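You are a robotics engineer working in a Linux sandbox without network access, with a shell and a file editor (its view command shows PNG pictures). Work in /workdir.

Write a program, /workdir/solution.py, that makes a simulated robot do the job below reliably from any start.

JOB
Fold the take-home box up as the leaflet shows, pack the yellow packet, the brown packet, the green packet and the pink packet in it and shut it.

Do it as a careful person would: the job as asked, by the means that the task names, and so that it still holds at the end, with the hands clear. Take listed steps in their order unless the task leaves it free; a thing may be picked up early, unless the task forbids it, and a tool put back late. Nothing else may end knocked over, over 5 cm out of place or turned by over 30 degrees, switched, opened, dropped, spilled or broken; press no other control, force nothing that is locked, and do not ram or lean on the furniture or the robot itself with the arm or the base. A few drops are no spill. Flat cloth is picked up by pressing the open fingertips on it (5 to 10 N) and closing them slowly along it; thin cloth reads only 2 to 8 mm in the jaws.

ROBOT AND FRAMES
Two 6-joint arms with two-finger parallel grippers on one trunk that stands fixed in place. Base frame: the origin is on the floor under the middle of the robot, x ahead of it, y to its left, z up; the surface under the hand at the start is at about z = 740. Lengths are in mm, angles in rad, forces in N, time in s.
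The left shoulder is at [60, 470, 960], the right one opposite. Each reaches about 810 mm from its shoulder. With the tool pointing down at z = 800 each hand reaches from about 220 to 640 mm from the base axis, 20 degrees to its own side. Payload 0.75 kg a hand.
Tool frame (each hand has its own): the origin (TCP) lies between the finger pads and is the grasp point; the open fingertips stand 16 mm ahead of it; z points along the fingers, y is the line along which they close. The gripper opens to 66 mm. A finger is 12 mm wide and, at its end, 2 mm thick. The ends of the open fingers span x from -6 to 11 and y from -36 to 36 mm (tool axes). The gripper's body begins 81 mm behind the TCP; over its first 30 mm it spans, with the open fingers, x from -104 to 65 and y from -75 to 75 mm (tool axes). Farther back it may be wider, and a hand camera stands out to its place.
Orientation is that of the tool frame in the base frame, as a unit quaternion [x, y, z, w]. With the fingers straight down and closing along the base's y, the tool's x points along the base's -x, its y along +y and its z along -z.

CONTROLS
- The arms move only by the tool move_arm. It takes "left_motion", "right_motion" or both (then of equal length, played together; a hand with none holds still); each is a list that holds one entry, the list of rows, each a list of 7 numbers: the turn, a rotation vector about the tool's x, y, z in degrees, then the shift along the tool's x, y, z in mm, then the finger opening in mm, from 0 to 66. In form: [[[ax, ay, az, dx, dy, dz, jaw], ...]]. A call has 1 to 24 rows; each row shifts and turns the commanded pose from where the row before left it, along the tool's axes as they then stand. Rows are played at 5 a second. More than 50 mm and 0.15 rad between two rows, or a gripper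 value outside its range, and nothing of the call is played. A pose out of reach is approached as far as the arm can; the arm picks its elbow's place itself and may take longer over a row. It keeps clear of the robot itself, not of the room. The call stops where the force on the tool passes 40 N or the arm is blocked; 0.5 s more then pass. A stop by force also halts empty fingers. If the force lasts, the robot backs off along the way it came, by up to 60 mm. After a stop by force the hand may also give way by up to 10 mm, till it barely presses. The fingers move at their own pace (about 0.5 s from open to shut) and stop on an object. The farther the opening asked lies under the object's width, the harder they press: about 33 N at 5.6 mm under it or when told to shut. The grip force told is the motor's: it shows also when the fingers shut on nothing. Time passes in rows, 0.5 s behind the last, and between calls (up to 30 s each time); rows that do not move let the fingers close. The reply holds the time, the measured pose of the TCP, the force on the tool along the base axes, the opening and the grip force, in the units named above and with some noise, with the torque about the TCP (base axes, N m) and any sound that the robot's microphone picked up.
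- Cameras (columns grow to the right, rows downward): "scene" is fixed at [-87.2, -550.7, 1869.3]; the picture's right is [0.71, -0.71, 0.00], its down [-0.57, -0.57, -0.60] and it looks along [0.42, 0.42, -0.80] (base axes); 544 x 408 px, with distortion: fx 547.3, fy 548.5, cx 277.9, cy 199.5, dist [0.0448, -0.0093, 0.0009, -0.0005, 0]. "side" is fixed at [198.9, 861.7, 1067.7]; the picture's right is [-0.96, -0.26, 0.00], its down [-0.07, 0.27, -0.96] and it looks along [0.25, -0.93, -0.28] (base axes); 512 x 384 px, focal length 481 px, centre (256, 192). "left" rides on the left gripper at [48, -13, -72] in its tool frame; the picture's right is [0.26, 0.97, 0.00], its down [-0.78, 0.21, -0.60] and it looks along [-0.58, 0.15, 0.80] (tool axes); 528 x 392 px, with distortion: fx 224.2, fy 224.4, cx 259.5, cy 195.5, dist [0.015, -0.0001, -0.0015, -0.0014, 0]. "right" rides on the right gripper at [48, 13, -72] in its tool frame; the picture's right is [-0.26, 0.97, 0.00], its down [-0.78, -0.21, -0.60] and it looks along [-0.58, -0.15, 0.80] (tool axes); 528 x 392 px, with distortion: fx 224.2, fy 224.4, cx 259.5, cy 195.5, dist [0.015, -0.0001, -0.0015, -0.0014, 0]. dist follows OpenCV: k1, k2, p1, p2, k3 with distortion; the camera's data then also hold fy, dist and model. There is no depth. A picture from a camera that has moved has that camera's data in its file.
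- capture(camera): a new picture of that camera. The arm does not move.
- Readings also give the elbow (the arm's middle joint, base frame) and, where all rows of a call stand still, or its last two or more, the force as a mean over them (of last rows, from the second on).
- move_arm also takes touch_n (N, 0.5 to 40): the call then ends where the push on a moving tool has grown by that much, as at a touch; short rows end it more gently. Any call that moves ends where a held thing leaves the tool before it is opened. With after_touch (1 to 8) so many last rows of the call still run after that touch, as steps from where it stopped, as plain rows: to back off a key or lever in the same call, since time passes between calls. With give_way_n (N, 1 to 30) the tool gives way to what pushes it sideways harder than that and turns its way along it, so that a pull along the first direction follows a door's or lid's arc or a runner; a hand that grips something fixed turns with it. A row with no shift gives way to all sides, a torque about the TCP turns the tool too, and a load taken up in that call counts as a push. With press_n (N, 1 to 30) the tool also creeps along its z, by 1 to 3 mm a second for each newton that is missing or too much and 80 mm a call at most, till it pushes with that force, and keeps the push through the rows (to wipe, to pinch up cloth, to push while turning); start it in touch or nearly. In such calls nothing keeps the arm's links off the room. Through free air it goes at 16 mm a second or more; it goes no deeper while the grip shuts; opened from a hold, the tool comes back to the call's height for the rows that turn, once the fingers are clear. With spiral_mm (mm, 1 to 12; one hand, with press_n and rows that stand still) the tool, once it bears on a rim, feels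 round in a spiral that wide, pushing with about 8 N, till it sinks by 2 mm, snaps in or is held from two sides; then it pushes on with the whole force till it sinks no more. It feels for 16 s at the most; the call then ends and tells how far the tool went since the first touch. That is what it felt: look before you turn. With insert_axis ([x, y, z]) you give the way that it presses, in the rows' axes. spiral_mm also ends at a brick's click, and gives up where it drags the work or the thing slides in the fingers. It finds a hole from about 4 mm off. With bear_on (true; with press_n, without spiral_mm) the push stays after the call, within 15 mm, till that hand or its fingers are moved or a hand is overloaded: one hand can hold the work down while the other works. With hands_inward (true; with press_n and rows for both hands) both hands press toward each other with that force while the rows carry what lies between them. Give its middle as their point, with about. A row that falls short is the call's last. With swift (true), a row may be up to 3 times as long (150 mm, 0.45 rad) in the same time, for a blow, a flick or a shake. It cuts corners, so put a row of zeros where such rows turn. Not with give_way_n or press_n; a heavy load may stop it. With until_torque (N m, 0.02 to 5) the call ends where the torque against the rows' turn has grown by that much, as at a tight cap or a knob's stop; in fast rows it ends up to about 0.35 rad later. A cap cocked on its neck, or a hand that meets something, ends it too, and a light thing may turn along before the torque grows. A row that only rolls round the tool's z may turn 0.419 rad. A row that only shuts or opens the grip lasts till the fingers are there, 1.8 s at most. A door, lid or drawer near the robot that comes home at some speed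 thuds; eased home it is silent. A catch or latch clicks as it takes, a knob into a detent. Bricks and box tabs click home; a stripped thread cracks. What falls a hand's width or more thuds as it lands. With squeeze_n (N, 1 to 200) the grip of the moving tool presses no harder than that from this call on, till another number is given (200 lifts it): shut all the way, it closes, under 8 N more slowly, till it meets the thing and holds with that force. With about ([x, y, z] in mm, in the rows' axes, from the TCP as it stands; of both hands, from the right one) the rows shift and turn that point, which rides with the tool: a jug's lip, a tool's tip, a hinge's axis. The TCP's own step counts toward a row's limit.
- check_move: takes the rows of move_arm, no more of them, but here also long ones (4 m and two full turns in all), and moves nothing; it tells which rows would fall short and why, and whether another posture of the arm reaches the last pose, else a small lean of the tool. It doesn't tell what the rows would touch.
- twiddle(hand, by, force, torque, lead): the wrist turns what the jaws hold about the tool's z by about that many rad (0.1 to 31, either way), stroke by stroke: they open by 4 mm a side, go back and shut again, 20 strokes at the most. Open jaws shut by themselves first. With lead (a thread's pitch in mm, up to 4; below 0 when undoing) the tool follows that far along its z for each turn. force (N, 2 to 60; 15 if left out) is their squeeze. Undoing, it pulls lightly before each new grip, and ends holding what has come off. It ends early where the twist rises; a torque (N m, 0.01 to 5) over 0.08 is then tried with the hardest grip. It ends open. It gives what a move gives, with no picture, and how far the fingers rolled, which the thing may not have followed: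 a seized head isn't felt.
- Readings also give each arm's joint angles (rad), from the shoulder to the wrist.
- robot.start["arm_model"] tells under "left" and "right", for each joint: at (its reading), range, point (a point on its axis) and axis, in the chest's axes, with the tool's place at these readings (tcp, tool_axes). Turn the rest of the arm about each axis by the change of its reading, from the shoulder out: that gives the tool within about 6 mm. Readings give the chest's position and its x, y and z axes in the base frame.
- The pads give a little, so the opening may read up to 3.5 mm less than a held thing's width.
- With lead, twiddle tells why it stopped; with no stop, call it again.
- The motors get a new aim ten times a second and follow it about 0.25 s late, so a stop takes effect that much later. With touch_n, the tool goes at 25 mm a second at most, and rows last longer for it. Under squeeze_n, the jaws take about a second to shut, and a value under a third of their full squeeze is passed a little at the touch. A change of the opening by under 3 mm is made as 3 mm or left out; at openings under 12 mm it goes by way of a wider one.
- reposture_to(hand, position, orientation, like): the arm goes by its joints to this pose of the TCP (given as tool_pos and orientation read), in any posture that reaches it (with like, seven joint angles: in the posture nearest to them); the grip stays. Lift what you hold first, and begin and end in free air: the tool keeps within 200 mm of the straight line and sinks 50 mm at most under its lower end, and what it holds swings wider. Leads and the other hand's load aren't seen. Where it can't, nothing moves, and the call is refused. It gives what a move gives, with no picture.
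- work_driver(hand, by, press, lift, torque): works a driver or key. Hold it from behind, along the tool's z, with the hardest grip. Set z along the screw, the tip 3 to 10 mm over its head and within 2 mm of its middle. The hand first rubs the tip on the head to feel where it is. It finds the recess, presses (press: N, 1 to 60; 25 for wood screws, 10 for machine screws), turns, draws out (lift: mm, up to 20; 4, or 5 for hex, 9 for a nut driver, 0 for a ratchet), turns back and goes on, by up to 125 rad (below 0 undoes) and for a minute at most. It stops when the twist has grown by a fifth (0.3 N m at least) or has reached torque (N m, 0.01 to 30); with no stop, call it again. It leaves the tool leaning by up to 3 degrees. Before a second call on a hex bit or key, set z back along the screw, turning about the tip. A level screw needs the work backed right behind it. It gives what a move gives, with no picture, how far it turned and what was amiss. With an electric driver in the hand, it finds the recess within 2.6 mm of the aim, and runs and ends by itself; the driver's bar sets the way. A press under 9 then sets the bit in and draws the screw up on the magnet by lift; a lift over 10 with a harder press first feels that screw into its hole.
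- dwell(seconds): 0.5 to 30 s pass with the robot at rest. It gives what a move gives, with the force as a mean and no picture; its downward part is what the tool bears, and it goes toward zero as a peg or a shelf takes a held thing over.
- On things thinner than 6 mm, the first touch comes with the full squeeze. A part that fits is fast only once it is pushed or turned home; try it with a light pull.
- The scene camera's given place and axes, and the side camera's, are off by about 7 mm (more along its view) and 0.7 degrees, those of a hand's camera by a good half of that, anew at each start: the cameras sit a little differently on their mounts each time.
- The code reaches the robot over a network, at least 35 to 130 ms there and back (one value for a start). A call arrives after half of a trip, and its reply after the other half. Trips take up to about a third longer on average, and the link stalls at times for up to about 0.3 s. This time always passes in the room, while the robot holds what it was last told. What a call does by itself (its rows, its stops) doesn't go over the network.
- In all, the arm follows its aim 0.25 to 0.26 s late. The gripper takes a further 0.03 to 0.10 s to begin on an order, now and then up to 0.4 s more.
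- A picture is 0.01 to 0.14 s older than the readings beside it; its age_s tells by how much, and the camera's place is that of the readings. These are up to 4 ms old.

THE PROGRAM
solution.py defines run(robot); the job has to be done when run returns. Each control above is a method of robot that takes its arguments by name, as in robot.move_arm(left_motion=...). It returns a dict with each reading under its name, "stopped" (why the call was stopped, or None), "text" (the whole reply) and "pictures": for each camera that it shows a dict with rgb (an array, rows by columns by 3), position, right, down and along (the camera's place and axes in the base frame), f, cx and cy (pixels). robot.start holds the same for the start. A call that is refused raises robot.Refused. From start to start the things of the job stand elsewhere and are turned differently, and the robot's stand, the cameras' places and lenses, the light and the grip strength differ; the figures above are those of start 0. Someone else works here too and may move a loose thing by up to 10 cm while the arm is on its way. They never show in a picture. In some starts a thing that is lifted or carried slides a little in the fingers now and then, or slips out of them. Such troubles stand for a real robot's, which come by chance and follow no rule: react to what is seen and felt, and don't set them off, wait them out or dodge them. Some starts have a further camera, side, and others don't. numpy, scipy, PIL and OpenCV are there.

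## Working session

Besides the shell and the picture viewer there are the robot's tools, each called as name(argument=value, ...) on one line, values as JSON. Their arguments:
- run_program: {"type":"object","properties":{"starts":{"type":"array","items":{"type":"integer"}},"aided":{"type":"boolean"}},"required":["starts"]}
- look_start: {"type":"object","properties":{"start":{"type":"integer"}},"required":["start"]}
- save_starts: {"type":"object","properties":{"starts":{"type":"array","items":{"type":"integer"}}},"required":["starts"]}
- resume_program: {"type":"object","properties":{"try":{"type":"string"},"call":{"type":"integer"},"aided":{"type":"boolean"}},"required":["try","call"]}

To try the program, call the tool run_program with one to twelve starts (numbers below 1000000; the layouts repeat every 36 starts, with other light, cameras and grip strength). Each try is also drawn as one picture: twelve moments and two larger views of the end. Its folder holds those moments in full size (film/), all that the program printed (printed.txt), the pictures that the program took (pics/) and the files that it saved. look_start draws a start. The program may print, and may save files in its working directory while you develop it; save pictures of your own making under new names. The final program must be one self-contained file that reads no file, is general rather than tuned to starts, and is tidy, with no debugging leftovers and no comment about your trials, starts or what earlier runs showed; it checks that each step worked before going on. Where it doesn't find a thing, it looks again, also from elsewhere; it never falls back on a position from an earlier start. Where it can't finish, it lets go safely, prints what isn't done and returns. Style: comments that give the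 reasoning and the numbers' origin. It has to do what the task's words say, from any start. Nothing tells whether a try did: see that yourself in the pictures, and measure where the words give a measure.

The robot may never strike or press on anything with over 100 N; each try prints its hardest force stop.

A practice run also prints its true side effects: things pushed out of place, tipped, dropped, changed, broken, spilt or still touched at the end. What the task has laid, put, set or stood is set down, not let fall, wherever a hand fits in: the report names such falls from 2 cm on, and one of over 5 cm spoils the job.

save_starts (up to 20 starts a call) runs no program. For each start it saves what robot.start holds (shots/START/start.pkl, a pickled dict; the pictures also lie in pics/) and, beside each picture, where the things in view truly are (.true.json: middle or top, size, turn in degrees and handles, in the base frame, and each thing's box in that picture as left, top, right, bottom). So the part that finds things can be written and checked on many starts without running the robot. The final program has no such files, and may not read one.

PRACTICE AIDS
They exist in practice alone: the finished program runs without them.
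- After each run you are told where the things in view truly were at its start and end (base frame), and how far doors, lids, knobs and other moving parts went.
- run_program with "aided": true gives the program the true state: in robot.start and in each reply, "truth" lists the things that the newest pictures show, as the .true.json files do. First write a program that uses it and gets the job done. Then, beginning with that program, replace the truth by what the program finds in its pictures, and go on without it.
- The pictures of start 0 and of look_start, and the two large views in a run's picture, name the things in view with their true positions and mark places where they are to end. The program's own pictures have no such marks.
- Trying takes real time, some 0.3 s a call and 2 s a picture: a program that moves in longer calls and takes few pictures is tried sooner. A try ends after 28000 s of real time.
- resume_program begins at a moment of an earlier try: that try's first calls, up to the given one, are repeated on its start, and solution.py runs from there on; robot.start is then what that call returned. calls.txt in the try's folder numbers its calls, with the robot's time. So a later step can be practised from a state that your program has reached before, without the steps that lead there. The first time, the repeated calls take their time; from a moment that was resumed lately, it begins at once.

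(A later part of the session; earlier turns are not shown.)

```bash
cd /workdir && wc -l src/* && cat src/9c_lid.py
```

```text
    96 src/1_base.py
   143 src/2_box.py
   182 src/3_arm.py
   303 src/4_see.py
   121 src/5_cal.py
   156 src/6_things.py
   168 src/7_rig.py
   179 src/8_plan.py
   332 src/9a_table.py
   337 src/9b_fold.py
   335 src/9c_lid.py
  2352 total


# ----------------------------------------------------------------------- the lid and the packing

BACK = PANELS['back wall'].crease
WALL, LID = PANELS['back wall'].length, PANELS['lid'].length
RIM = WALL + CARD                     # the height of the shut box
PACKING_U = (57, 19, -19, -57)        # four 30 mm packets side by side, with room for the fingertips
OVER_LID = 35, 140, 400               # a view of the open lid's face, 50 mm clear of it at its highest


def lid_front(swing):
    """With back wall and lid swung by this much in all (the wall goes first): the middle of the
    lid's front crease, the way along the lid to it, and the way that it moves."""
    along, ahead = arc(V, UP, swing)
    return BACK + arc(V, UP, min(swing, 90))[0] * WALL + along * LID, along, ahead


def behind_lid(swing, lap=35):
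    """The left hand's shut fingers behind the lid, reaching `lap` mm past its front crease."""
    (front, _, ahead), axes = lid_front(swing), leaning(42, 90)
    along, normal = arc(V, UP, max(62, swing))
    tip = front - ahead * MID - along * lap - normal * TIP_HALF * abs(axes[:, 0] @ normal)
    return Aim(tip, axes, 0, ahead * (1.4 if swing < 90 else 2))


def astride(gape, flap, lean, force=0.0):
    """The right hand over the lid's front crease, one finger on the lid and one on the flap."""
    front, _, down = lid_front(180 - gape)
    along, inward = arc(V, UP, 180 - gape + flap)
    low, closing = front + along * 22 - inward * MID, arc(V, UP, lean)[0]
    jaw = (front - down * MID - low) @ down / (closing @ down)
    return Aim(low + closing * jaw / 2, across(lean), jaw, inward * force + down * 1.5)


class Packer(Folder):
    def __init__(self, robot):
        super().__init__(robot)
        self.counted = False        # whether the tray has been looked into since a packet was moved
        self.shut = False           # None after an attempt, until it has been looked at

    def swing(self):
        return self.box['back wall'] + self.box['lid']

    def raise_lid(self):
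        """Lift lid and back wall by the flap until a finger fits behind, then push them upright."""
        left, right = self.left, self.right
        self.rise(left, 110)
        if self.hold(right, 0, 0, leaning(35, -90), 14):
            self.watch(left, 30, 240, 240)
        swing, flap = self.swing(), self.box['flap']
        self.expect('back wall', 19 if swing < 12 else 40, 0, 52)
        self.expect('lid', 1 if swing < 12 else 5, -8, 30)
        self.expect('flap', flap, 30, 100)
        if swing < 12:
            def at(angle):
                along, ahead = arc(V, UP, angle)
                lean = min(angle + flap - 88, 8)    # more would be out of the wrist's reach
                return Aim(BACK + along * (WALL + LID) + arc(V, UP, 90 + lean)[0] * 20, across(lean),
                           push=ahead * 1.3 * (angle > swing))

            start = at(swing)
            self.fly({left: start._replace(tip=start.tip - start.axes[:, 2] * 60, jaw=44)})
            self.go(left, start, step=20, learn=True)
            self.grip(left, 0)
            self.go(left, *[at(angle) for angle in np.linspace(swing, 62, 12)[1:]])
            self.wait(1.5)
            self.go(left, *[at(angle) for angle in (51, 40, 30)], still=0)
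            self.grip(left, 40)
            self.go(left, at(30).tip - at(30).axes[:, 2] * 45, still=0)
        else:
            self.get_behind_lid(swing)
            self.go(left, *[behind_lid(angle) for angle in np.arange(swing + 2, 111, 6)], behind_lid(110))
            self.wait(2)
            self.go(left, *[behind_lid(angle)._replace(push=NONE) for angle in (95, 80, 70, 60, 50, 42)], still=0)
            self.go(left, behind_lid(42).tip + V * 60, behind_lid(42).tip + V * 75 + UP * 110, still=0)
        self.watch(left, *OVER_LID)

    def get_behind_lid(self, swing):
        aim = behind_lid(swing)._replace(push=NONE)
        self.fly({self.left: aim._replace(tip=vec(0, aim.tip[1] + 75, max(aim.tip[2] + 70, self.tip(self.left)[2] - 40)))})
        self.go(self.left, aim.tip + V * 55 + UP * 5, aim.tip + V * 10 - UP * 6, step=30, learn=True)

    def slot(self, colour):
        return vec(*self.box.world(vec(PACKING_U[COLOURS.index(colour)], 5, 0))[:2], self.box.pose[2] + 90)

    def pack(self, colour):
        """Lay a packet in its slot or, if it lies too far off or too awkwardly, handier first."""
        self.counted = False
        if colour not in self.packets:
            self.seek_packet(colour)
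        around = [rectangle(self.box, -125, 125, -115, 300)]
        if not any(self.lay_in(arm, colour) or self.park(arm, [colour], around, lambda pose: True)
                   for arm in (self.right, self.left)):
            raise Trouble(f'the {colour} packet lies out of reach')

    def lay_in(self, arm, colour):
        """Take a packet straight to its slot. False if this arm has no way to."""
        def choose(pose):
            obstacles = self.obstacles(colour)
            for grasp, take in ways_to_take(arm, pose, obstacles, plain=True):
                put = way_to_put(arm, grasp, take, self.slot(colour), obstacles, CARD)
                if put:
                    return grasp, take, put
            return None

        put = self.pick(arm, colour, choose)
        if not put:
            return False
        inside = Aim(self.box.local(put.tip), self.box.axes.T @ put.axes)
        for _ in range(3):  # the box may be moved while the packet is on its way
            self.bring(put)
            self.look()
            put, before = self.to_room(inside, put), put
            if norm(put.tip - before.tip) + 60 * norm(put.axes - before.axes) < 10:
                break
        self.set_down(put)
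        if arm is self.left:        # its camera mount may have nudged the lid back
            self.expect('back wall', self.box['back wall'], 0, 52)
        return True

    def inside(self, pose):
        return (abs(self.box.local(packet_points(pose))[:, :2]) < [97, 100]).all()

    def in_tray(self, expected=()):
        """The poses of the packets in the tray, seen from high enough for all of it to show
        between the fingers; and from other places too, while one that is expected is missing."""
        seen = {}
        self.hover(self.left, *OVER_LID)
        for lean, v, distance in ((25, 15, 300), (8, 0, 340), (40, 25, 300)):
            self.watch(self.right, lean, v, distance)
            views = [view for view in self.views if view.camera == 'right']
            for colour in COLOURS:
                pose, share = find_packet(colour, views, self.box.pose, self.box)
                if share > 0.4 and self.inside(pose):
                    seen.setdefault(colour, pose)
            if all(colour in seen for colour in expected):
                break
        return seen

    def count_packed(self):
        """A packet that has fallen across the slots of later ones has to be laid anew."""
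        seen = self.in_tray([c for c in COLOURS if c not in self.packets or self.inside(self.packets[c])])
        wanted = [self.slot(colour) for colour in COLOURS if colour not in seen]
        self.packed = [colour for colour, pose in seen.items()
                       if not wanted or Plan([packet_points(pose)]).room(wanted, 45).min() > -12]
        self.packets = {colour: pose for colour, pose in {**self.packets, **seen}.items()
                        if colour not in self.packed}
        self.counted = True

    def shut_lid(self):
        """The left hand swings the lid over; the right one tucks the flap in behind the front
        wall and presses the lid home. One hand always keeps the light box from sliding away."""
        left, right = self.left, self.right
        swing, flap = self.swing(), self.box['flap']
        grip = vec(91.5, -40, 35)
        self.rise(right, 95)
        self.fly({right: Aim(grip + UP * 60, leaning(42, -90), 24)})
        self.go(right, grip, step=20, learn=True)
        self.grip(right, 0)
        if right.width < 0.5:
            raise Trouble("the far side isn't between the fingers")
        self.go(right, Aim(grip, push=-UP * 10))
        right.holding, held_at = True, right.pose()[0]
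        self.shut = None
        self.expect('back wall', 88, 30, 100)
        self.expect('lid', 92, 0, 105)
        self.get_behind_lid(swing)
        # Towards the end the fingers slide back on the lid, to leave its front to the other hand.
        self.go(left, *[behind_lid(angle, np.interp(angle, [120, 125, 144], [35, 48, 78]))
                        for angle in np.r_[np.arange(swing + 8, 121, 10), 125, 131, 138, 144] if angle > swing])
        right.holding = False
        self.box.pose[:2] += (right.pose()[0] - held_at)[:2]      # the hands now hide the box
        self.go(right, Aim(grip, jaw=14))
        self.go(right, grip + vec(0, -20, 22), grip + vec(0, -105, 55), still=0)
        self.go(left, behind_lid(150, 84), behind_lid(155, 88))
        start = astride(24, flap, 12)
        self.fly({right: start._replace(tip=start.tip - start.axes[:, 2] * 50 - V * 20, push=NONE)})
        self.go(right, start.tip - start.axes[:, 2] * 15, learn=True)
        self.go(right, start, astride(20, flap, 15), step=8)
        # The left fingertips go down behind the back wall as a stop.
        self.go(left, self.box.local(left.aim.tip) + vec(0, 20, 25), Aim(vec(0, 110, 80), leaning(14, 90), 40), still=0)
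        self.go(left, vec(0, 99, 12), step=20, learn=True)
        self.go(left, vec(0, 95, 1), Aim(vec(0, 95, 0), push=-UP * 20), step=5)
        left.holding = True
        self.play({right: self.path(right, *[astride(20 - 3 * t, flap + (100 - flap) * t, 15 + 18 * t, 7.5 * t)
                                            for t in np.arange(1, 7) / 6]),
                   left: self.braced(left, -V * 6, 6)}, still=2)
        for gape in (15, 13, 11, 9):
            self.go(right, astride(gape, 100, 35, 7.5))
        # The flap would spring out again if the lid rose at all. So the hand rolls off the flap
        # about the finger that is on the lid, and that finger presses the lid home.
        end = astride(9, 100, 35)
        v, z = (end.tip + finger(end.axes, V, end.jaw))[1:]

        def on_lid(height, lean, force):
            return Aim(vec(0, v, height) - finger(across(lean), V, end.jaw), across(lean), end.jaw, -UP * force)

        self.play({right: self.path(right, *[on_lid(z - (35 - lean) / 6, lean, 2) for lean in (30, 25, 19, 13, 7, 1)]),
                   left: self.braced(left, NONE, 3)}, still=0)
        self.go(right, on_lid(RIM, -10, 2), on_lid(RIM - 5, -10, 7), step=6)     # till the flap is on the base
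        self.wait(3)        # for the creases to set
        self.rise(right, 100)

    def inspect_lid(self):
        """A shut lid's edges lie on the tray's, which show in any case. So it is the packets
        that tell whether it is open."""
        self.expect('back wall', 88, 80, 95)
        self.expect('lid', 92, 65, 100)
        if len(self.in_tray()) > 1:
            self.expect('back wall', 53, 30, 75)
            self.expect('lid', 50, 0, 70)
            self.expect('flap', 50, 15, 80)
            self.stand_by(self.right)
            self.watch(self.left, *OVER_LID, 'lid')
        self.shut = self.swing() > 175


# ------------------------------------------------------------------------------------- the job

class Job(Packer):
    def __init__(self, robot):
        super().__init__(robot)
        self.tries = Counter()
        self.finely_calibrated = False

    def lies_at(self, goal, flap, slack=1):
        """Whether the box is near enough to a place and a near flap, if still flat, fit to prise."""
        snags = self.box[flap] < 10 and self.snags(self.box.pose, flap)
        return (abs(self.box.pose - goal) < vec(9, 14, 5) * slack).all() and not snags

    def next_step(self):
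        """The first thing that the latest look shows to be undone: its name and how to do it."""
        box = self.box
        if self.table is None:
            return 'find the things', self.survey
        if not box.locked:
            first = box['near side'] < 45
            goal = self.fitting(SIDE_PLACE, 'near side') if first else TRAY_PLACE
            fetched = [halfway(box.pose, goal)] * bool(box.pose[1] > FETCH_BEYOND)
            shapes = work_space(box.pose, *fetched, goal, TRAY_PLACE)

            # Once the folding has begun, only a real upset is set right.
            def in_the_way(pose):
                return Plan(shapes).room(pose)[0] < -15 * self.finely_calibrated

            movers = sorted((c for c in self.packets if in_the_way(self.packets[c])), key=lambda c: self.packets[c][1])
            if movers:
                return f'move the {movers[0]} packet aside', lambda: self.clear_away(movers, shapes, in_the_way)
            begun = box['near side' if first else 'far side'] > 10
            if not self.lies_at(goal, 'near side', 1 + begun):
                return f'slide the {"blank" if first else "box"} into reach', lambda: self.drag(goal)
            if not self.finely_calibrated:
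                return 'calibrate the arms', self.get_set
            if box['front wall'] < 5:
                for name in ('near side', 'far side'):
                    if not FLAPS[name].low <= box[name] <= FLAPS[name].high and box[name.replace('side', 'back ear')] < 60:
                        return f'fold the {name} up', lambda: self.raise_flap(name)
                for name in ('far back ear', 'near back ear', 'far front ear', 'near front ear'):
                    if box[name] < 76:
                        return f'fold the {name} in', lambda: self.fold_ear(name)
            return 'fold the front wall', self.fold_front
        if self.swing() < 5:
            for name in ('far wing', 'near wing', 'flap'):
                if not FLAPS[name].low <= box[name] <= FLAPS[name].high:
                    goal = self.fitting(LID_PLACE, 'near wing')
                    if not self.lies_at(goal, 'near wing'):
                        return 'slide the tray into reach', lambda: self.shift(goal)
                    return f'fold the {name} up', lambda: self.raise_flap(name)
        if self.swing() < 32:
            return 'raise the lid', self.raise_lid
        if self.shut is False and not self.lies_at(LID_PLACE, 'near wing', 3):
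            return 'slide the tray back into reach', lambda: self.shift(LID_PLACE)
        if not self.counted:
            return 'look into the tray', self.count_packed
        for colour in COLOURS:
            if colour not in self.packed:
                return f'pack the {colour} packet', lambda: self.pack(colour)
        if self.shut is None:
            return 'see whether the lid is shut', self.inspect_lid
        if not self.shut:
            return 'shut the lid', self.shut_lid
        return None

    def get_set(self):
        self.fine_calibration()
        self.finely_calibrated = True

    def withdraw(self):
        """Let go of everything, putting a packet back first, and take the hands out of the way."""
        for _ in range(3):
            try:
                if self.has_packet():
                    self.bring(self.taken)
                    self.set_down(self.taken)
                self.carrying = None
                # A hand that pins the box goes last, so that the other one doesn't drag it along.
                worker, holder = sorted((self.left, self.right), key=lambda arm: arm.holding)
                if holder.holding:
                    self.play({holder: [holder.aim._replace(push=-UP * 10)]})
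                for arm in (worker, holder):
                    arm.holding = False
                    slack = arm.aim._replace(push=NONE, jaw=max(arm.jaw, arm.width + 10 * (arm.width > 1)))
                    self.play({arm: [slack]}, still=2, squeeze_n=200)
                    if arm.aim.tip[2] < TABLE + 200:
                        self.play({arm: arm.line(slack, slack._replace(tip=slack.tip - slack.axes[:, 2] * 50), 25)})
                        self.rise(arm, 110)
                self.stand_by(self.left, self.right)
                return
            except Trouble as trouble:
                print('While withdrawing:', trouble)

    def work(self):
        while step := self.next_step():
            name, action = step
            self.tries[name] += 1
            if self.tries[name] > 8 + 12 * (action == self.count_packed):
                raise GiveUp(f'could not {name}')
            try:
                action()
            except Trouble as trouble:
                print(f'Trouble when trying to {name}: {trouble}')
                self.withdraw()
                if self.table:
                    self.look()


def run(robot):
    job = Job(robot)
    try:
        job.work()
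        print('The box is folded, packed and shut.')
    except (GiveUp, Trouble, robot.Refused) as reason:
        print(f'Not done: {reason}.')
    job.withdraw()
```

```bash
cd /workdir && cat src/9b_fold.py
```

```text
# ------------------------------------------------------------------------------------- folding
# A crease springs back to about 0.57 of the farthest that it was bent, once that was held for
# some seconds; so each is bent well past its place.

SET = 0.57
YIELD = 245.0                       # N mm at which a new crease gives way, at about 14 degrees
# For each short flap: the angles at which it may rest, and how hard it resists at its edge (N).
# The lid's flap has to stay short of square: springing against the front wall, it holds the lid.
Flap = namedtuple('Flap', 'low best high resistance')
FLAPS = {'far side': Flap(83, 89, 96, 6.0), 'near side': Flap(83, 89, 96, 6.0),
         'far wing': Flap(84, 89, 100, 6.0), 'near wing': Flap(84, 89, 100, 6.0),
         'flap': Flap(48, 57, 67, 6.0)}
Hinge = namedtuple('Hinge', 'point out length')


class Folder(Bench):
    def __init__(self, robot):
        super().__init__(robot)
        self.farthest = {}          # how far each short flap has been bent

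    def reached(self, arm, hinge):
        """The angle of a flap that the outer finger is pushing, from where that finger is."""
        axes = self.box.axes.T @ arm.pose()[1]
        tip = self.tip(arm) + finger(axes, hinge.out, arm.width) - hinge.point
        return heading([tip @ hinge.out, tip[2]]) + np.degrees(MID / np.hypot(tip @ hinge.out, tip[2]))

    def prise(self, arm, holder, hinge, axes, lift, top):
        """Lift a flap off the table. No finger fits under it, so a fingertip presses on its edge,
        towards the crease, and takes it up by friction; slowly at first, or it slips."""
        point, out, length = hinge
        press = 2.9 * lift          # 1.6 times what friction asks for; more would slide the box
        offset = finger(axes, out, OPEN, corner=True)
        start = point + out * length - UP * MID - offset
        self.rise(arm, 70)
        self.fly({arm: Aim(start + out * 8 + UP * 70, axes, OPEN)})
        self.go(arm, start + out * 8 + UP * 10, step=25, learn=True)
        self.go(arm, Aim(start + out * 8, push=-UP * 6), step=5)
        felt = UP * np.clip(self.tip(arm)[2] - start[2], -4, 4)      # where the table is

        def at(angle, force):
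            along, ahead = arc(out, UP, angle)
            return Aim(point + along * length - ahead * MID - offset + felt,
                       push=ahead * force - along * np.interp(angle, [4, 14], [14, press]))

        down = -UP * (1.5 if out @ (V - U) > 0 else 4)      # going away from its shoulder, it digs in by itself
        arm.lifting = True
        self.go(arm, Aim(start + out * 7 + felt, push=down), Aim(start + felt, push=down - out * 6), step=3, still=0)
        self.play({arm: self.path(arm, *[Aim(start + felt, push=down - out * f) for f in (10, 14)]),
                   holder: self.braced(holder, out * 0.55 * press, 2)})
        arm.lifting = False
        shares = [0, 0.012, 0.024, 0.05, 0.07, 0.11, 0.14, 0.19, 0.24, 0.33, 0.43, 0.52, 0.62, 0.71, 0.81, 0.9]
        forces = lift * np.interp(shares, [0, 0.012, 0.024, 0.05, 0.24, 0.52], [-0.3, 0, 0, 0.2, 0.7, 1])
        self.go(arm, *[at(top * share, force) for share, force in zip(shares, forces)], still=0)
        for _ in range(4):
            tip = self.tip(arm) + offset - felt - point
            radius = np.hypot(tip @ out, tip[2])
            angle = heading([tip @ out, tip[2]]) + np.degrees(MID / length)
            if angle > top - 4 or radius < length - 10:         # there, or slipped off
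                break
            lift += min(2, 0.15 * (top - angle))
            self.go(arm, at(top, lift), still=0)
        self.wait(1)
        self.play({arm: self.path(arm, self.box.local(arm.aim.tip) + out * 12, start + out * 10 + UP * 40),
                   holder: self.braced(holder, NONE)}, still=0)

    def bend(self, arm, holder, hinge, axes, now, top, resistance):
        """Get a finger behind a lifted flap and push it over to `top`; returns how far it went."""
        point, out, length = hinge
        tilt = np.degrees(np.arcsin(-np.sign(axes[:, 1] @ out) * axes[2, 1])) + 4    # of the inner face
        face = arc(UP, out, tilt)[0]
        first = np.clip(now - 5, 12, 40) if now < 45 else now - 22

        def at(angle, extra=0.0):
            # First the flap's edge rides on the finger's face, then the fingertip on the flap.
            along, ahead = arc(out, UP, angle)
            steep = angle >= 90 - tilt
            lap = np.interp(angle, [50, 80], [min(length * np.sin(np.radians(first)) - 3, 12), 9])
            jaw = np.interp(angle, [40, 90], [OPEN, 16])
            if now < 45:
                force = resistance * length / (length - lap * steep) * np.clip((angle - first) / 18, 0, 1)
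                inward = np.interp(angle, [30, 65], [8, 0])
            else:           # a crease that is already bent is soft up to where it was
                force, inward = resistance * np.clip((angle - now) / (now / SET - now), 0, 1), 0
            tip = point + along * length - ahead * MID - (along if steep else face) * lap
            return Aim(tip - finger(axes, out, jaw, angle < 50), axes, jaw, ahead * (force + extra) - along * inward)

        start = at(first)._replace(push=NONE)
        self.rise(arm, 70)
        self.fly({arm: start._replace(tip=start.tip + out * 9 + UP * 60)})
        self.go(arm, start.tip + out * 7, step=15, learn=True)
        self.play({arm: self.path(arm, start._replace(push=-out * 2 * (now < 45)), at(first), step=4),
                   holder: self.braced(holder, out * 5, 4)}, still=0)
        slowly = first + vec(2, 5, 9, 14, 20, 27, 34, 41)
        angles = np.r_[slowly, np.arange(slowly[-1] + 13, top - 26, 14), top - 22, top - 16]
        self.go(arm, *[at(angle) for angle in angles if angle <= top - 16])
        # The rest by feel, since the soft arm is either behind or ahead of its aim.
        aim, extra, angle = top - 16, 0.0, self.reached(arm, hinge)
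        gain = 0.1
        for _ in range(9):
            lack = top - angle
            if lack < 2.5:
                break
            extra += min(5, gain * lack) * (aim >= top)
            aim = min(aim + 0.8 * lack, top)
            self.go(arm, at(aim, extra))
            angle = self.reached(arm, hinge)
            gain = min(0.8, gain * 2) if top - angle > 0.5 * lack else gain
        self.wait(2)
        angle = self.reached(arm, hinge)
        offset = finger(axes, out, 16)
        back = [point + arc(out, UP, a)[0] * (length - 2) - offset for a in np.linspace(top, min(85, SET * top), 4)]
        self.play({arm: self.path(arm, *back, back[-1] + out * 8 + UP * 35), holder: self.braced(holder, NONE)},
                  still=0)
        return angle

    def unbend(self, arm, hinge, axes, now, rest):
        """Push a flap that stands too far in outwards. Coming back from q it rests at 1.37 q + 9."""
        point, out, length = hinge

        def at(angle):
            along, ahead = arc(out, UP, angle)
            return Aim(point + along * (length - 9) + ahead * MID - finger(axes, -out, 30), axes, 30,
                       -ahead * np.interp(now - angle, [0, 35], [0, 3]))

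        start, last = at(max(now, 90) + 20), (rest - 9) / 1.37
        self.rise(arm, 70)
        self.fly({arm: start._replace(tip=start.tip + UP * 50)})
        self.go(arm, start, step=20, learn=True)
        self.go(arm, *[at(angle) for angle in np.linspace(now, last, 6)])
        self.wait(2)
        self.go(arm, at(now), start, still=0)

    def raise_flap(self, name):
        """Take a side, a wing or the lid's flap a stage nearer to its angle."""
        left, right, flap, panel = self.left, self.right, FLAPS[name], PANELS[name]
        side = name.endswith('side')
        spot, over = ((5, -5), 20) if side else ((0, 200), 240)
        if not right.holding:
            self.rise(left, 75)
            self.fly({left: viewing(leaning(40, 90), 0, over + 30, 250)})
        if self.hold(right, *spot, leaning(35, -85) if side else leaning(36, -92), 20):
            self.look()
        now = self.box[name]
        # The push goes through the holding fingertips, or the box would turn about them; the
        # hands then pass each other by a finger's breadth.
        u, v = self.tip(right)[:2] + [0, 17 if now < 10 else 35]
        if name == 'flap':
            point, axes = vec(u, *panel.crease[1:]), across(-12, 15)
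        else:
            s = panel.out[0]
            point, axes = vec(panel.crease[0], v, MID), turn(V, 7 * s) @ leaning(30 if s > 0 else 20, 90)
        hinge = Hinge(point, panel.out, panel.length)
        if now < 10:
            self.expect(name, 16, 0, 40)
            self.press(right, 24)
            self.prise(left, right, hinge, axes, YIELD / panel.length, 44)
        elif now < flap.low:
            self.expect(name, flap.best, 10, 115)
            for ear in ('front ear', 'back ear') if side else ():
                ear = name.replace('side', ear)
                self.expect(ear, self.box[ear] or -38, -60, 110)    # the table bends it back
            top = flap.best / SET
            if now > 45:
                top = min(self.farthest.get(name, now / SET) + (flap.best - now) / SET, 168)
            self.farthest[name] = self.bend(left, right, hinge, axes, now, top, flap.resistance)
        else:
            self.expect(name, flap.best, 30, 125)
            self.unbend(left, hinge, axes, now, flap.best)
        self.watch(left, 40, over, 230, name)

    def fold_ear(self, name):
        """Pinch an ear from above and swing it in about its crease. Pushing wouldn't do, as the
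        side that carries it is softer than it is."""
        front = 'front' in name
        arm, holder = (self.right, self.left) if front else (self.left, self.right)
        view = arm, 30, -112 if front else 112, 235, name
        if front and not holder.holding:
            self.stand_by(arm)
        if self.hold(holder, 0, *((45, leaning(33, 90)) if front else (-50, leaning(35, -90))), 12) or name in self.doubts:
            self.watch(*view)
        side = PANELS[PANELS[name].parent]
        up, inward = arc(side.out, UP, 88)
        foot = vec(side.crease[0], *PANELS[name].crease[1:])

        def at(angle, sign):
            along, ahead = arc(PANELS[name].out, inward, angle)
            return Aim(foot + up * 27 + along * 36, np.c_[np.cross(sign * ahead, -up), sign * ahead, -up])

        # Of the two ways round for the jaws, take the one that keeps the wrist off its stops.
        # Even so it can't follow an ear that is bent far back: the shutting jaws bring that in.
        now = self.box[name]
        angles = np.linspace(max(now, -15), 150, 12)
        sign = min((1, -1), key=lambda s: abs(arm.posture(self.to_room(at(angles.mean(), s), arm.aim))[0][5]))
        start = at(angles[0], sign)._replace(tip=at((now + angles[0]) / 2, sign).tip)
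        self.expect(name, 85, -60, 115)
        self.rise(arm, 80)
        self.fly({arm: start._replace(tip=start.tip + UP * 55, jaw=56 if angles[0] < 50 else 36)})
        self.go(arm, start, step=15, learn=True)
        self.go(arm, at(angles[0], sign)._replace(jaw=0), still=3)
        if arm.width > 0.5:
            self.go(arm, *[at(angle, sign) for angle in angles[1:]])
            self.wait(2.5)
            self.go(arm, *[at(angle, sign) for angle in np.linspace(150, 98, 5)[1:]], still=0)
        self.grip(arm, 24)
        self.watch(*view)

    def front_edge(self):
        """From the front's lowest crease to the middle of its free edge."""
        edge = self.box.outlines()[NAMES.index('inner wall')][2:].mean(0)
        return self.box.local(edge) - PANELS['front wall'].crease

    def rolled(self):
        return self.box['wall top'] + self.box['inner wall']

    def fold_front(self):
        """Take the front a stage on: off the table, up, or over the ears and home."""
        left, right = self.left, self.right
        if not left.holding:
            self.stand_by(right)
        if self.hold(left, 0, 38, leaning(33, 90), 19 if self.box['front wall'] < 25 else 12):
            self.watch(right, 30, -90, 220, 'front wall')
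        wall, rolled, edge = self.box['front wall'], self.rolled(), self.front_edge()
        hinge = Hinge(PANELS['front wall'].crease, -V, norm(edge))
        if edge[2] < 45 and rolled < 55 or wall < 15:
            self.expect('front wall', 2 if edge[2] < 8 else 45, 0, 75)
            self.expect('inner wall', 8, -3, 30)
            self.box['wall top'] = 8
            if edge[2] < 8:     # pressed on its edge, the front curls at its two weak creases
                self.prise(right, left, Hinge(PANELS['wall top'].crease, -V, 46.6), across(8, 8), 3.3, 52)
            else:
                self.raise_front(hinge)
            self.watch(right, 30, -90, 220, 'front wall')
            return
        # Let go, the wall springs back to about 50 degrees, unless its tabs are in their slots.
        standing, self.clicks = wall > 80, 0
        self.expect('front wall', 89, 42, 95)
        self.expect('inner wall', 90, 0, 100)
        self.box['wall top'] = 90
        if standing:
            self.fly({right: Aim(vec(0, -76, 70), across(0), 36)})
        else:
            self.roll_front(hinge, heading([-edge[1], edge[2]]), wall, rolled)
        self.lock_front()
        if self.clicks or standing:
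            # A press on the wall's top seats the tabs fully.
            self.go(right, Aim(vec(0, -81, 62), across(0), 0), still=2)
            self.go(right, vec(0, -81, 48), Aim(vec(0, -81, 46), push=-UP * 18), step=5, still=2)
        self.watch(right, 30, -55, 220, 'front wall')
        if self.box['front wall'] > 80 and (self.clicks >= 2 or standing):
            self.box.lock()

    def raise_front(self, hinge):
        (point, out, length), axes = hinge, across(14, 15)
        offset, aims = finger(axes, out, OPEN), []
        for angle in range(10, 105, 12):
            (along, ahead), face = arc(out, UP, angle), arc(out, UP, max(angle, 72))[0]
            aims.append(Aim(point + along * length - ahead * MID - face * np.interp(angle, [10, 60], [11, 20]) - offset,
                            push=ahead * 3 - along * max(0, (60 - angle) / 12)))
        self.fly({self.right: Aim(point + out * (length + 9) + UP * 60 - offset, axes, OPEN)})
        self.go(self.right, point + out * (length + 7) + UP * 4 - offset, step=15, learn=True)
        self.go(self.right, *aims, still=8)
        self.go(self.right, aims[-1].tip + UP * 25 + out * 5, still=0)

    def roll_front(self, hinge, chord, wall, rolled):
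        """Stand the front up against the ears and roll its upper part down behind them: the inner
        finger turns it over while the outer one keeps the wall upright."""
        arm, (point, out, length), axes = self.right, hinge, across(42)
        # The inner wall's angle from flat, how far along it the inner finger pushes, the hand's
        # lean, and the opening that keeps the outer finger at the wall, 10 mm under its top. Pushed
        # nearer its edge at first, it would curl away under the finger with the wall still slanting.
        stages = [(90, 15, 42, 43), (105, 18, 42, 46), (120, 21, 44, 49), (135, 24, 45, 46),
                  (150, 27, 39, 45), (165, 29, 29, 45), (180, 29, 20, 42), (195, 29, 14, 39),
                  (210, 29, 8, 35), (225, 29, 4, 31)]
        if rolled < 55:     # still straight enough for the inner finger to push it up
            jaw, side, radii, first = 43, V, np.linspace(length - 11, 63, 6), chord - 15
        else:               # it passes under the inner finger while the outer one pushes the wall
            jaw, side, radii, first, stages = OPEN, out, [35] * 6, wall - 25, stages[4:]
        aims = []
        for angle, radius in zip(np.linspace(first, 90, 6), radii):
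            along, ahead = arc(out, UP, angle)
            tip = point + along * radius - ahead * 3
            opening = np.clip((tip[2] - 6) * 1.5, 0, jaw) if side is V else jaw     # clear of the table
            aims.append(Aim(tip - finger(axes, side, opening), axes, opening,
                            ahead * (4 if side is V else 6) * (angle > first + 15)))
        self.fly({arm: aims[0]._replace(tip=vec(0, aims[0].tip[1] - 15, 105))})
        self.go(arm, aims[0].tip - V * 5, learn=True)
        self.go(arm, *aims[1:])
        aims = []
        for angle, radius, lean, jaw in stages:
            along, ahead = arc(out, UP, angle)
            crease = point + UP * 43.1 + out * MID + arc(out, UP, min(angle, 180))[0] * 6.7
            push = vec(0, np.interp(angle, [90, 120, 150, 180], [4, 4.5, 2.5, 0]), 8 * ahead[2])
            if rolled >= 55:    # only the outer finger has to push, until the inner one gets there
                push = V * 5 + UP * push[2] * np.clip((angle - 80 - min(rolled, 115)) / 30, 0, 1)
            tip = crease + along * radius - ahead * 2.5
            aims.append(Aim(tip - finger(across(lean), V, jaw), across(lean), jaw, push))
        if rolled >= 55:        # the jaws are quicker than the arm, and mustn't shove the box
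            self.go(arm, self.box.local(arm.aim.tip) + out * 4, aims[0], step=3)
        for part in filter(None, (aims[:-6], aims[-6:-3], aims[-3:])):
            self.slide(arm, *part)

    def lock_front(self):
        """Pinch the double wall at its foot, and slide the fingers down it till the tabs click."""
        arm, foot = self.right, vec(0, -82, 10)
        self.slide(arm, Aim(foot + V * 10, across(0), 36), step=4, still=2)
        for jaw in (26, 20, 14, 0):
            self.slide(arm, Aim(foot + V * (max(jaw, 10) / 2 - 6), jaw=jaw), still=2)
        # The tabs may stick on the base. Leaning the hand lifts the inner wall against the outer one.
        for lean in (8, 12, 16):
            if arm.width < 11.5:    # two layers of card and the ears between them
                break
            for axes in (across(lean), across(0)):
                self.slide(arm, Aim(foot, axes), still=5)
        self.press(self.left, 6)
        self.slide(arm, Aim(foot), still=2, squeeze_n=12)
        for force in (8, 12, 16, 19, 22):
            if self.clicks >= 2 or not 5 < arm.width < 13:
                break
            self.slide(arm, Aim(foot - UP * 2, push=-UP * force))
        self.slide(arm, Aim(self.tip(arm)))
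        self.slide(arm, Aim(self.tip(arm), jaw=28), still=2, squeeze_n=200)
        self.rise(arm, 62)

    def shift(self, goal):
        """Slide the tray by its front wall."""
        arm, grip = self.right, vec(0, -83, 30)
        self.rise(arm, 70)
        self.fly({arm: Aim(grip + UP * 40, across(0, 12), 30)})
        self.go(arm, grip, step=20, learn=True)
        self.grip(arm, 0)
        self.stand_by(self.left)
        self.box.pose = goal.copy()
        self.go(arm, Aim(grip, across(0, 12)), step=15, still=2)
        self.grip(arm, 26)
        self.watch(arm, 30, -20, 240)
```

```bash
cd /workdir && cat src/2_box.py src/7_rig.py
```

```text
# ------------------------------------------------------------------------------------- the box
# The blank's measures are taken from pictures of it. The card is 3 mm thick and creases about
# its middle plane. "Near" and "far" are as seen from the robot.

CARD = 3.0
MID = CARD / 2
Panel = namedtuple('Panel', 'parent crease out length outline cuts')


def blank_panels():
    """Each panel: its parent, a point on its crease, the way it lies from there when flat, how
    far it reaches, its (convex) outline in the flat blank and the lines along which it is cut."""
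    panels = {}

    def add(name, parent, crease, out, outline, cut, more=()):
        outline = np.array(outline, float)
        cuts = [(outline[i], outline[(i + 1) % len(outline)]) for i in cut]
        cuts += [(vec(*a), vec(*b)) for a, b in more]
        length = ((outline - crease) @ out[:2]).max()
        panels[name] = Panel(parent, vec(*crease, MID), out, length, outline, cuts)

    def strip(v0, half0, v1, half1):
        return [(-half0, v0), (half0, v0), (half1, v1), (-half1, v1)]

    add('base', None, (0, 0), V, strip(-86.5, 91.5, 86.5, 91.5), ())
    for s, hand in ((-1, 'near'), (1, 'far')):
        def flip(*points):
            return [(s * u, v) for u, v in points]
        side = hand + ' side'
        add(side, 'base', (s * 91.5, 0), s * U,
            flip((91.5, -83.2), (135, -83.2), (135, 83.2), (91.5, 83.2)), [1])
        add(hand + ' front ear', side, (s * 113.5, -83.2), -V,
            flip((94.3, -83.2), (94.3, -138.7), (123.3, -138.7), (133, -119.3), (133, -83.2)),
            [1, 2, 3])
        add(hand + ' back ear', side, (s * 113.5, 83.2), V,
            flip((94.3, 83.2), (94.3, 133.4), (123.3, 133.4), (133, 114), (133, 83.2)), [1, 2, 3])
    add('front wall', 'base', (0, -86.5), -V, strip(-86.5, 91.5, -129.6, 91.5), [1, 3])
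    add('wall top', 'front wall', (0, -129.6), -V, strip(-129.6, 88.8, -136.3, 88.3), ())
    add('inner wall', 'wall top', (0, -136.3), -V, strip(-136.3, 88.3, -176.2, 85.6), [1, 3],
        [((a, v), (b, v)) for a, b, v in ((-85.6, -67.5, -176.2), (-65, -34, -179.1),
                                          (-31.5, 31.5, -176.2), (34, 65, -179.1),
                                          (67.5, 85.6, -176.2))])
    add('back wall', 'base', (0, 86.5), V, strip(86.5, 91.5, 129.8, 91.5), [1, 3])
    add('lid', 'back wall', (0, 129.8), V, strip(129.8, 86.8, 293, 86.8), ())
    for s, hand in ((-1, 'near'), (1, 'far')):
        curve = ((86.8, 135.7), (93, 136.8), (101, 143), (111, 154.5), (121, 174), (121, 272),
                 (86.8, 285))
        add(hand + ' wing', 'lid', (s * 86.8, 220), s * U, [(s * u, v) for u, v in curve],
            [1, 2, 3, 4, 5])
    add('flap', 'lid', (0, 293), V, strip(293, 81.7, 328, 69.3), [1, 2, 3])
    return panels


PANELS = blank_panels()
NAMES = list(PANELS)
STATE = 3 + len(NAMES) - 1          # unknowns: the place, and an angle for all but the base
PARENT = np.array([NAMES.index(panel.parent or 'base') for panel in PANELS.values()])
CREASE = np.array([panel.crease for panel in PANELS.values()])
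HINGE = np.array([np.cross(panel.out, UP) for panel in PANELS.values()])
# CARRIES[a, b]: panel b turns with the crease of panel a. No chain is longer than three creases.
CARRIES = np.array([[a in (b, PARENT[b], PARENT[PARENT[b]], 0) for b in range(len(NAMES))]
                    for a in range(len(NAMES))])
SLOTS = [((s * 31.5, v), (s * 68, v), way) for s in (-1, 1) for v, way in ((-82.1, 1), (-77.6, -1))]
MARK_SPACING = 5.0


# The angles at which the locked front holds these creases; its top doesn't fold quite square.
LOCKED = {'near side': 90, 'far side': 90, 'near front ear': 89.5, 'far front ear': 89.5,
          'front wall': 89.5, 'wall top': 84, 'inner wall': 95}


class Box(Place):
    """Where the box lies, and the angle of each crease (0 is flat, 90 is as in the shut box)."""

    def __init__(self, x, y, yaw):
        super().__init__(x, y, yaw)
        self.angles = np.zeros(len(NAMES))
        self.locked = False         # whether the front's tabs are in their slots

    def __getitem__(self, name):
        return self.angles[NAMES.index(name)]

    def __setitem__(self, name, angle):
        self.angles[NAMES.index(name)] = angle

    def lock(self):
        self.locked = True
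        for name, angle in LOCKED.items():
            self[name] = angle

    def frames(self):
        """For each panel the rotation and shift that take it from the flat blank to the room."""
        turns = Rotation.from_rotvec(HINGE * np.radians(self.angles)[:, None]).as_matrix()
        shifts = CREASE - np.einsum('pij,pj->pi', turns, CREASE)
        turns[0], shifts[0] = self.axes, self.origin
        for k, parent in list(enumerate(PARENT))[1:]:
            turns[k], shifts[k] = turns[parent] @ turns[k], turns[parent] @ shifts[k] + shifts[parent]
        return turns, shifts

    def outlines(self):
        return [np.c_[panel.outline, np.full(len(panel.outline), MID)] @ axes.T + shift
                for panel, axes, shift in zip(PANELS.values(), *self.frames())]


def fences():
    """Each panel's outline as eight half planes: a point is within if point @ out < at."""
    outs, ats = np.zeros((len(NAMES), 2, 8)), np.ones((len(NAMES), 1, 8))
    for k, panel in enumerate(PANELS.values()):
        for i, (a, b) in enumerate(zip(panel.outline, np.roll(panel.outline, -1, axis=0))):
            outs[k, :, i] = outward(a, b, panel)
            ats[k, 0, i] = a @ outs[k, :, i]
    return outs, ats


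def outward(a, b, panel):
    out = unit([b[1] - a[1], a[0] - b[0]])
    return out * np.sign(out @ (a - panel.outline.mean(0)))


def edge_marks():
    """Points along the cut edges and creases: place, outward way, panel, and whether it is cut."""
    marks = []

    def add(a, b, out, panel, cut):
        length = norm(b - a)
        count = max(1, round((length - 4) / MARK_SPACING))
        for k in range(count):
            point = a + (b - a) * (2 + (k + 0.5) / count * (length - 4)) / length
            marks.append((vec(*point, MID), vec(*out, 0), NAMES.index(panel), cut))

    for name, panel in PANELS.items():
        for a, b in panel.cuts:
            add(a, b, outward(a, b, panel), name, True)
        if panel.parent:
            root = [p for p in panel.outline if abs((p - panel.crease[:2]) @ panel.out[:2]) < 0.1]
            add(root[0], root[-1], -panel.out[:2], name, False)
    for a, b, way in SLOTS:
        add(vec(*a), vec(*b), (0, way), 'base', True)
    return [np.array(column) for column in zip(*marks)]


MARK_AT, MARK_OUT, MARK_PANEL, MARK_CUT = edge_marks()
FENCE_OUT, FENCE_AT = fences()


# ------------------------------------------------------------------------ moving and looking

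ROOM = Place(0, 0, 0)
CAMERA = vec(44.5, 0, -88)          # a hand's camera, from the middle of the fingertips
FREE_SIGHT = unit([-0.28, 0, 1])    # the middle of the part of its picture that the fingers leave


def viewing(axes, x, y, distance):
    """The aim from which a hand's camera sees a point of the table clear of its open fingers."""
    return Aim(vec(x, y, 0) - axes @ (FREE_SIGHT * distance + CAMERA), axes, OPEN)


class Rig:
    """Both arms and the cameras. Aims are in the box's frame unless another one is given."""

    def __init__(self, robot):
        self.robot = robot
        self.left, self.right = Arm('left', robot.start), Arm('right', robot.start)
        self.cameras = Cameras({'left': self.left, 'right': self.right})
        self.box = None
        self.views = []
        self.clicks = 0
        self.holds = {}
        self.doubts = {}

    def note(self, reply):
        self.left.read(reply)
        self.right.read(reply)
        self.clicks += sum(line.count('click') for line in reply['text'].splitlines() if 'heard' in line)

    def send(self, rows, **options):
        reply = self.robot.move_arm(**options, **{f'{arm.name}_motion': [np.array(own, float).tolist()]
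                                                  for arm, own in rows.items()})
        self.note(reply)
        if reply['stopped']:
            self.left.halt()
            self.right.halt()
            raise Trouble(reply['stopped'])

    def play(self, paths, still=1, learn=False, **options):
        """Lead each arm along its path of aims (in the room), both in step."""
        groups = {arm: arm.rows(path) for arm, path in paths.items()}
        rows = {arm: [] for arm in paths}
        for k in range(max(map(len, groups.values())) + still):
            due = {arm: group[k] if k < len(group) else [] for arm, group in groups.items()}
            for arm, new in due.items():
                rows[arm] += new
                pause = [0] * 6 + rows[arm][-1][6:]
                rows[arm] += [pause] * (max(1, *map(len, due.values())) - len(new))
        for first in range(0, len(rows[arm]), 24):
            self.send({arm: own[first:first + 24] for arm, own in rows.items()}, **options)
        if learn:
            for arm in paths:
                arm.learn()

    def grip(self, arm, jaw, still=2, **options):
        """Open or shut the jaws, and leave the arm's command as it is."""
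        arm.jaw = min(jaw, OPEN)
        arm.aim = arm.aim._replace(jaw=arm.jaw)
        self.send({arm: [[0] * 6 + [arm.jaw]] * (1 + still)}, **options)

    def to_room(self, aim, last, frame=None):
        """An aim in the room's terms; what it leaves open stays as in the last one."""
        frame = frame or self.box
        return Aim(frame.world(aim.tip), last.axes if aim.axes is None else frame.axes @ aim.axes,
                   last.jaw if aim.jaw is None else aim.jaw, frame.axes @ aim.push)

    def path(self, arm, *aims, step=40.0, frame=None):
        path = [arm.aim]
        for aim in aims:
            aim = aim if isinstance(aim, Aim) else Aim(aim)
            path += arm.line(path[-1], self.to_room(aim, path[-1], frame), step)
        return path[1:]

    def go(self, arm, *aims, step=40.0, frame=None, **options):
        """Move in straight lines through aims or mere points, by at most `step` mm a row."""
        self.play({arm: self.path(arm, *aims, step=step, frame=frame)}, **options)

    def fly(self, aims, frame=None):
        """Bring hands to their aims through free air, turning them as suits the joints."""
        self.play({arm: arm.swing(self.to_room(aim, arm.aim, frame)) for arm, aim in aims.items()},
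                  learn=True)

    def slide(self, arm, *aims, step=40.0, **options):
        """As go, with the fingers sliding on what they hold. The robot takes that for a slip and
        stops both arms, so both are told their aims again."""
        paths = {arm: self.path(arm, *aims, step=step)}
        for _ in range(3):
            try:
                return self.play(paths, **options)
            except Trouble as trouble:
                if 'left the tool' not in str(trouble):
                    raise
                paths = {each: paths.get(each, [each.aim])[-1:] for each in (self.left, self.right)}

    def wait(self, seconds):
        self.note(self.robot.dwell(seconds=seconds))

    def tip(self, arm):
        return self.box.local(arm.pose()[0])

    def raised(self, arm, height):
        """The path straight up to a height above the table, without any push."""
        here = arm.aim._replace(push=NONE)
        top = here._replace(tip=vec(*here.tip[:2], max(here.tip[2], TABLE + height)))
        return [here] + arm.line(here, top, 30)

    def rise(self, arm, height):
        arm.holding = False
        self.holds.pop(arm.name, None)
        if arm.aim.tip[2] < TABLE + height - 1:
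            self.play({arm: self.raised(arm, height)}, still=0)

    def hold(self, arm, u, v, axes, force, jaw=0.0):
        """Pin the card to the table with the fingertips' lower corner. True if the hold is new."""
        spot = vec(u, v, CARD) - finger(axes, V, 0, corner=True)
        if arm.holding and self.holds.get(arm.name) == (u, v) and norm(self.tip(arm) - spot) < 12:
            self.press(arm, force)
            return False
        self.rise(arm, 25 if norm(self.tip(arm) - spot) < 60 else 90)
        self.fly({arm: Aim(spot + UP * np.clip(self.tip(arm)[2], 25, 90), axes, jaw)})
        self.go(arm, spot + UP * 12, step=25, learn=True)
        self.go(arm, spot, Aim(spot, push=-UP * force), step=6)
        arm.holding = True
        self.holds[arm.name] = u, v
        return True

    def press(self, arm, force):
        if abs(arm.aim.push[2] + force) > 1:
            self.play({arm: [arm.aim._replace(push=-UP * force)]})

    def braced(self, arm, sideways, steps=1):
        """A path on which a hand that holds the box leans against the other hand's push."""
        end = vec(*(self.box.axes @ sideways)[:2], arm.aim.push[2])
        return [arm.aim._replace(push=arm.aim.push + (end - arm.aim.push) * (k + 1) / steps)
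                for k in range(steps)]

    def capture(self, *cameras):
        pictures = [self.robot.capture(camera=camera)['pictures'][camera] for camera in cameras]
        return [self.cameras.view(*each) for each in zip(cameras, pictures)]

    def expect(self, name, angle, low, high):
        """Note that a crease is being moved: where it should end, and where it may."""
        self.box[name] = angle
        self.doubts[name] = low, high

    def look(self):
        """Update the box from new pictures."""
        self.views = self.capture(*(arm.name for arm in (self.left, self.right) if not arm.holding), 'scene')
        fits = []
        # If the box isn't near its last place, it has been moved: search for it in each view.
        for searched in [None] + self.views:
            box, views = copy.deepcopy(self.box), [copy.copy(view) for view in self.views]
            if searched:
                search_place(box, searched, 117, 24)
            quality, doubts = track(box, views, self.doubts)
            fits.append((quality - 0.05 * bool(searched), doubts, box))
            if quality > 0.55:
                break
        self.quality, doubts, box = max(fits, key=lambda fit: fit[0])
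        if self.quality < 0.33:
            raise Trouble("the box doesn't show clearly")
        moved = norm((box.pose - self.box.pose) * [1, 1, 2])
        self.box, self.doubts = box, doubts
        if moved > 20 and (self.left.holding or self.right.holding):
            raise Trouble('the box is not where it was to be held')
```

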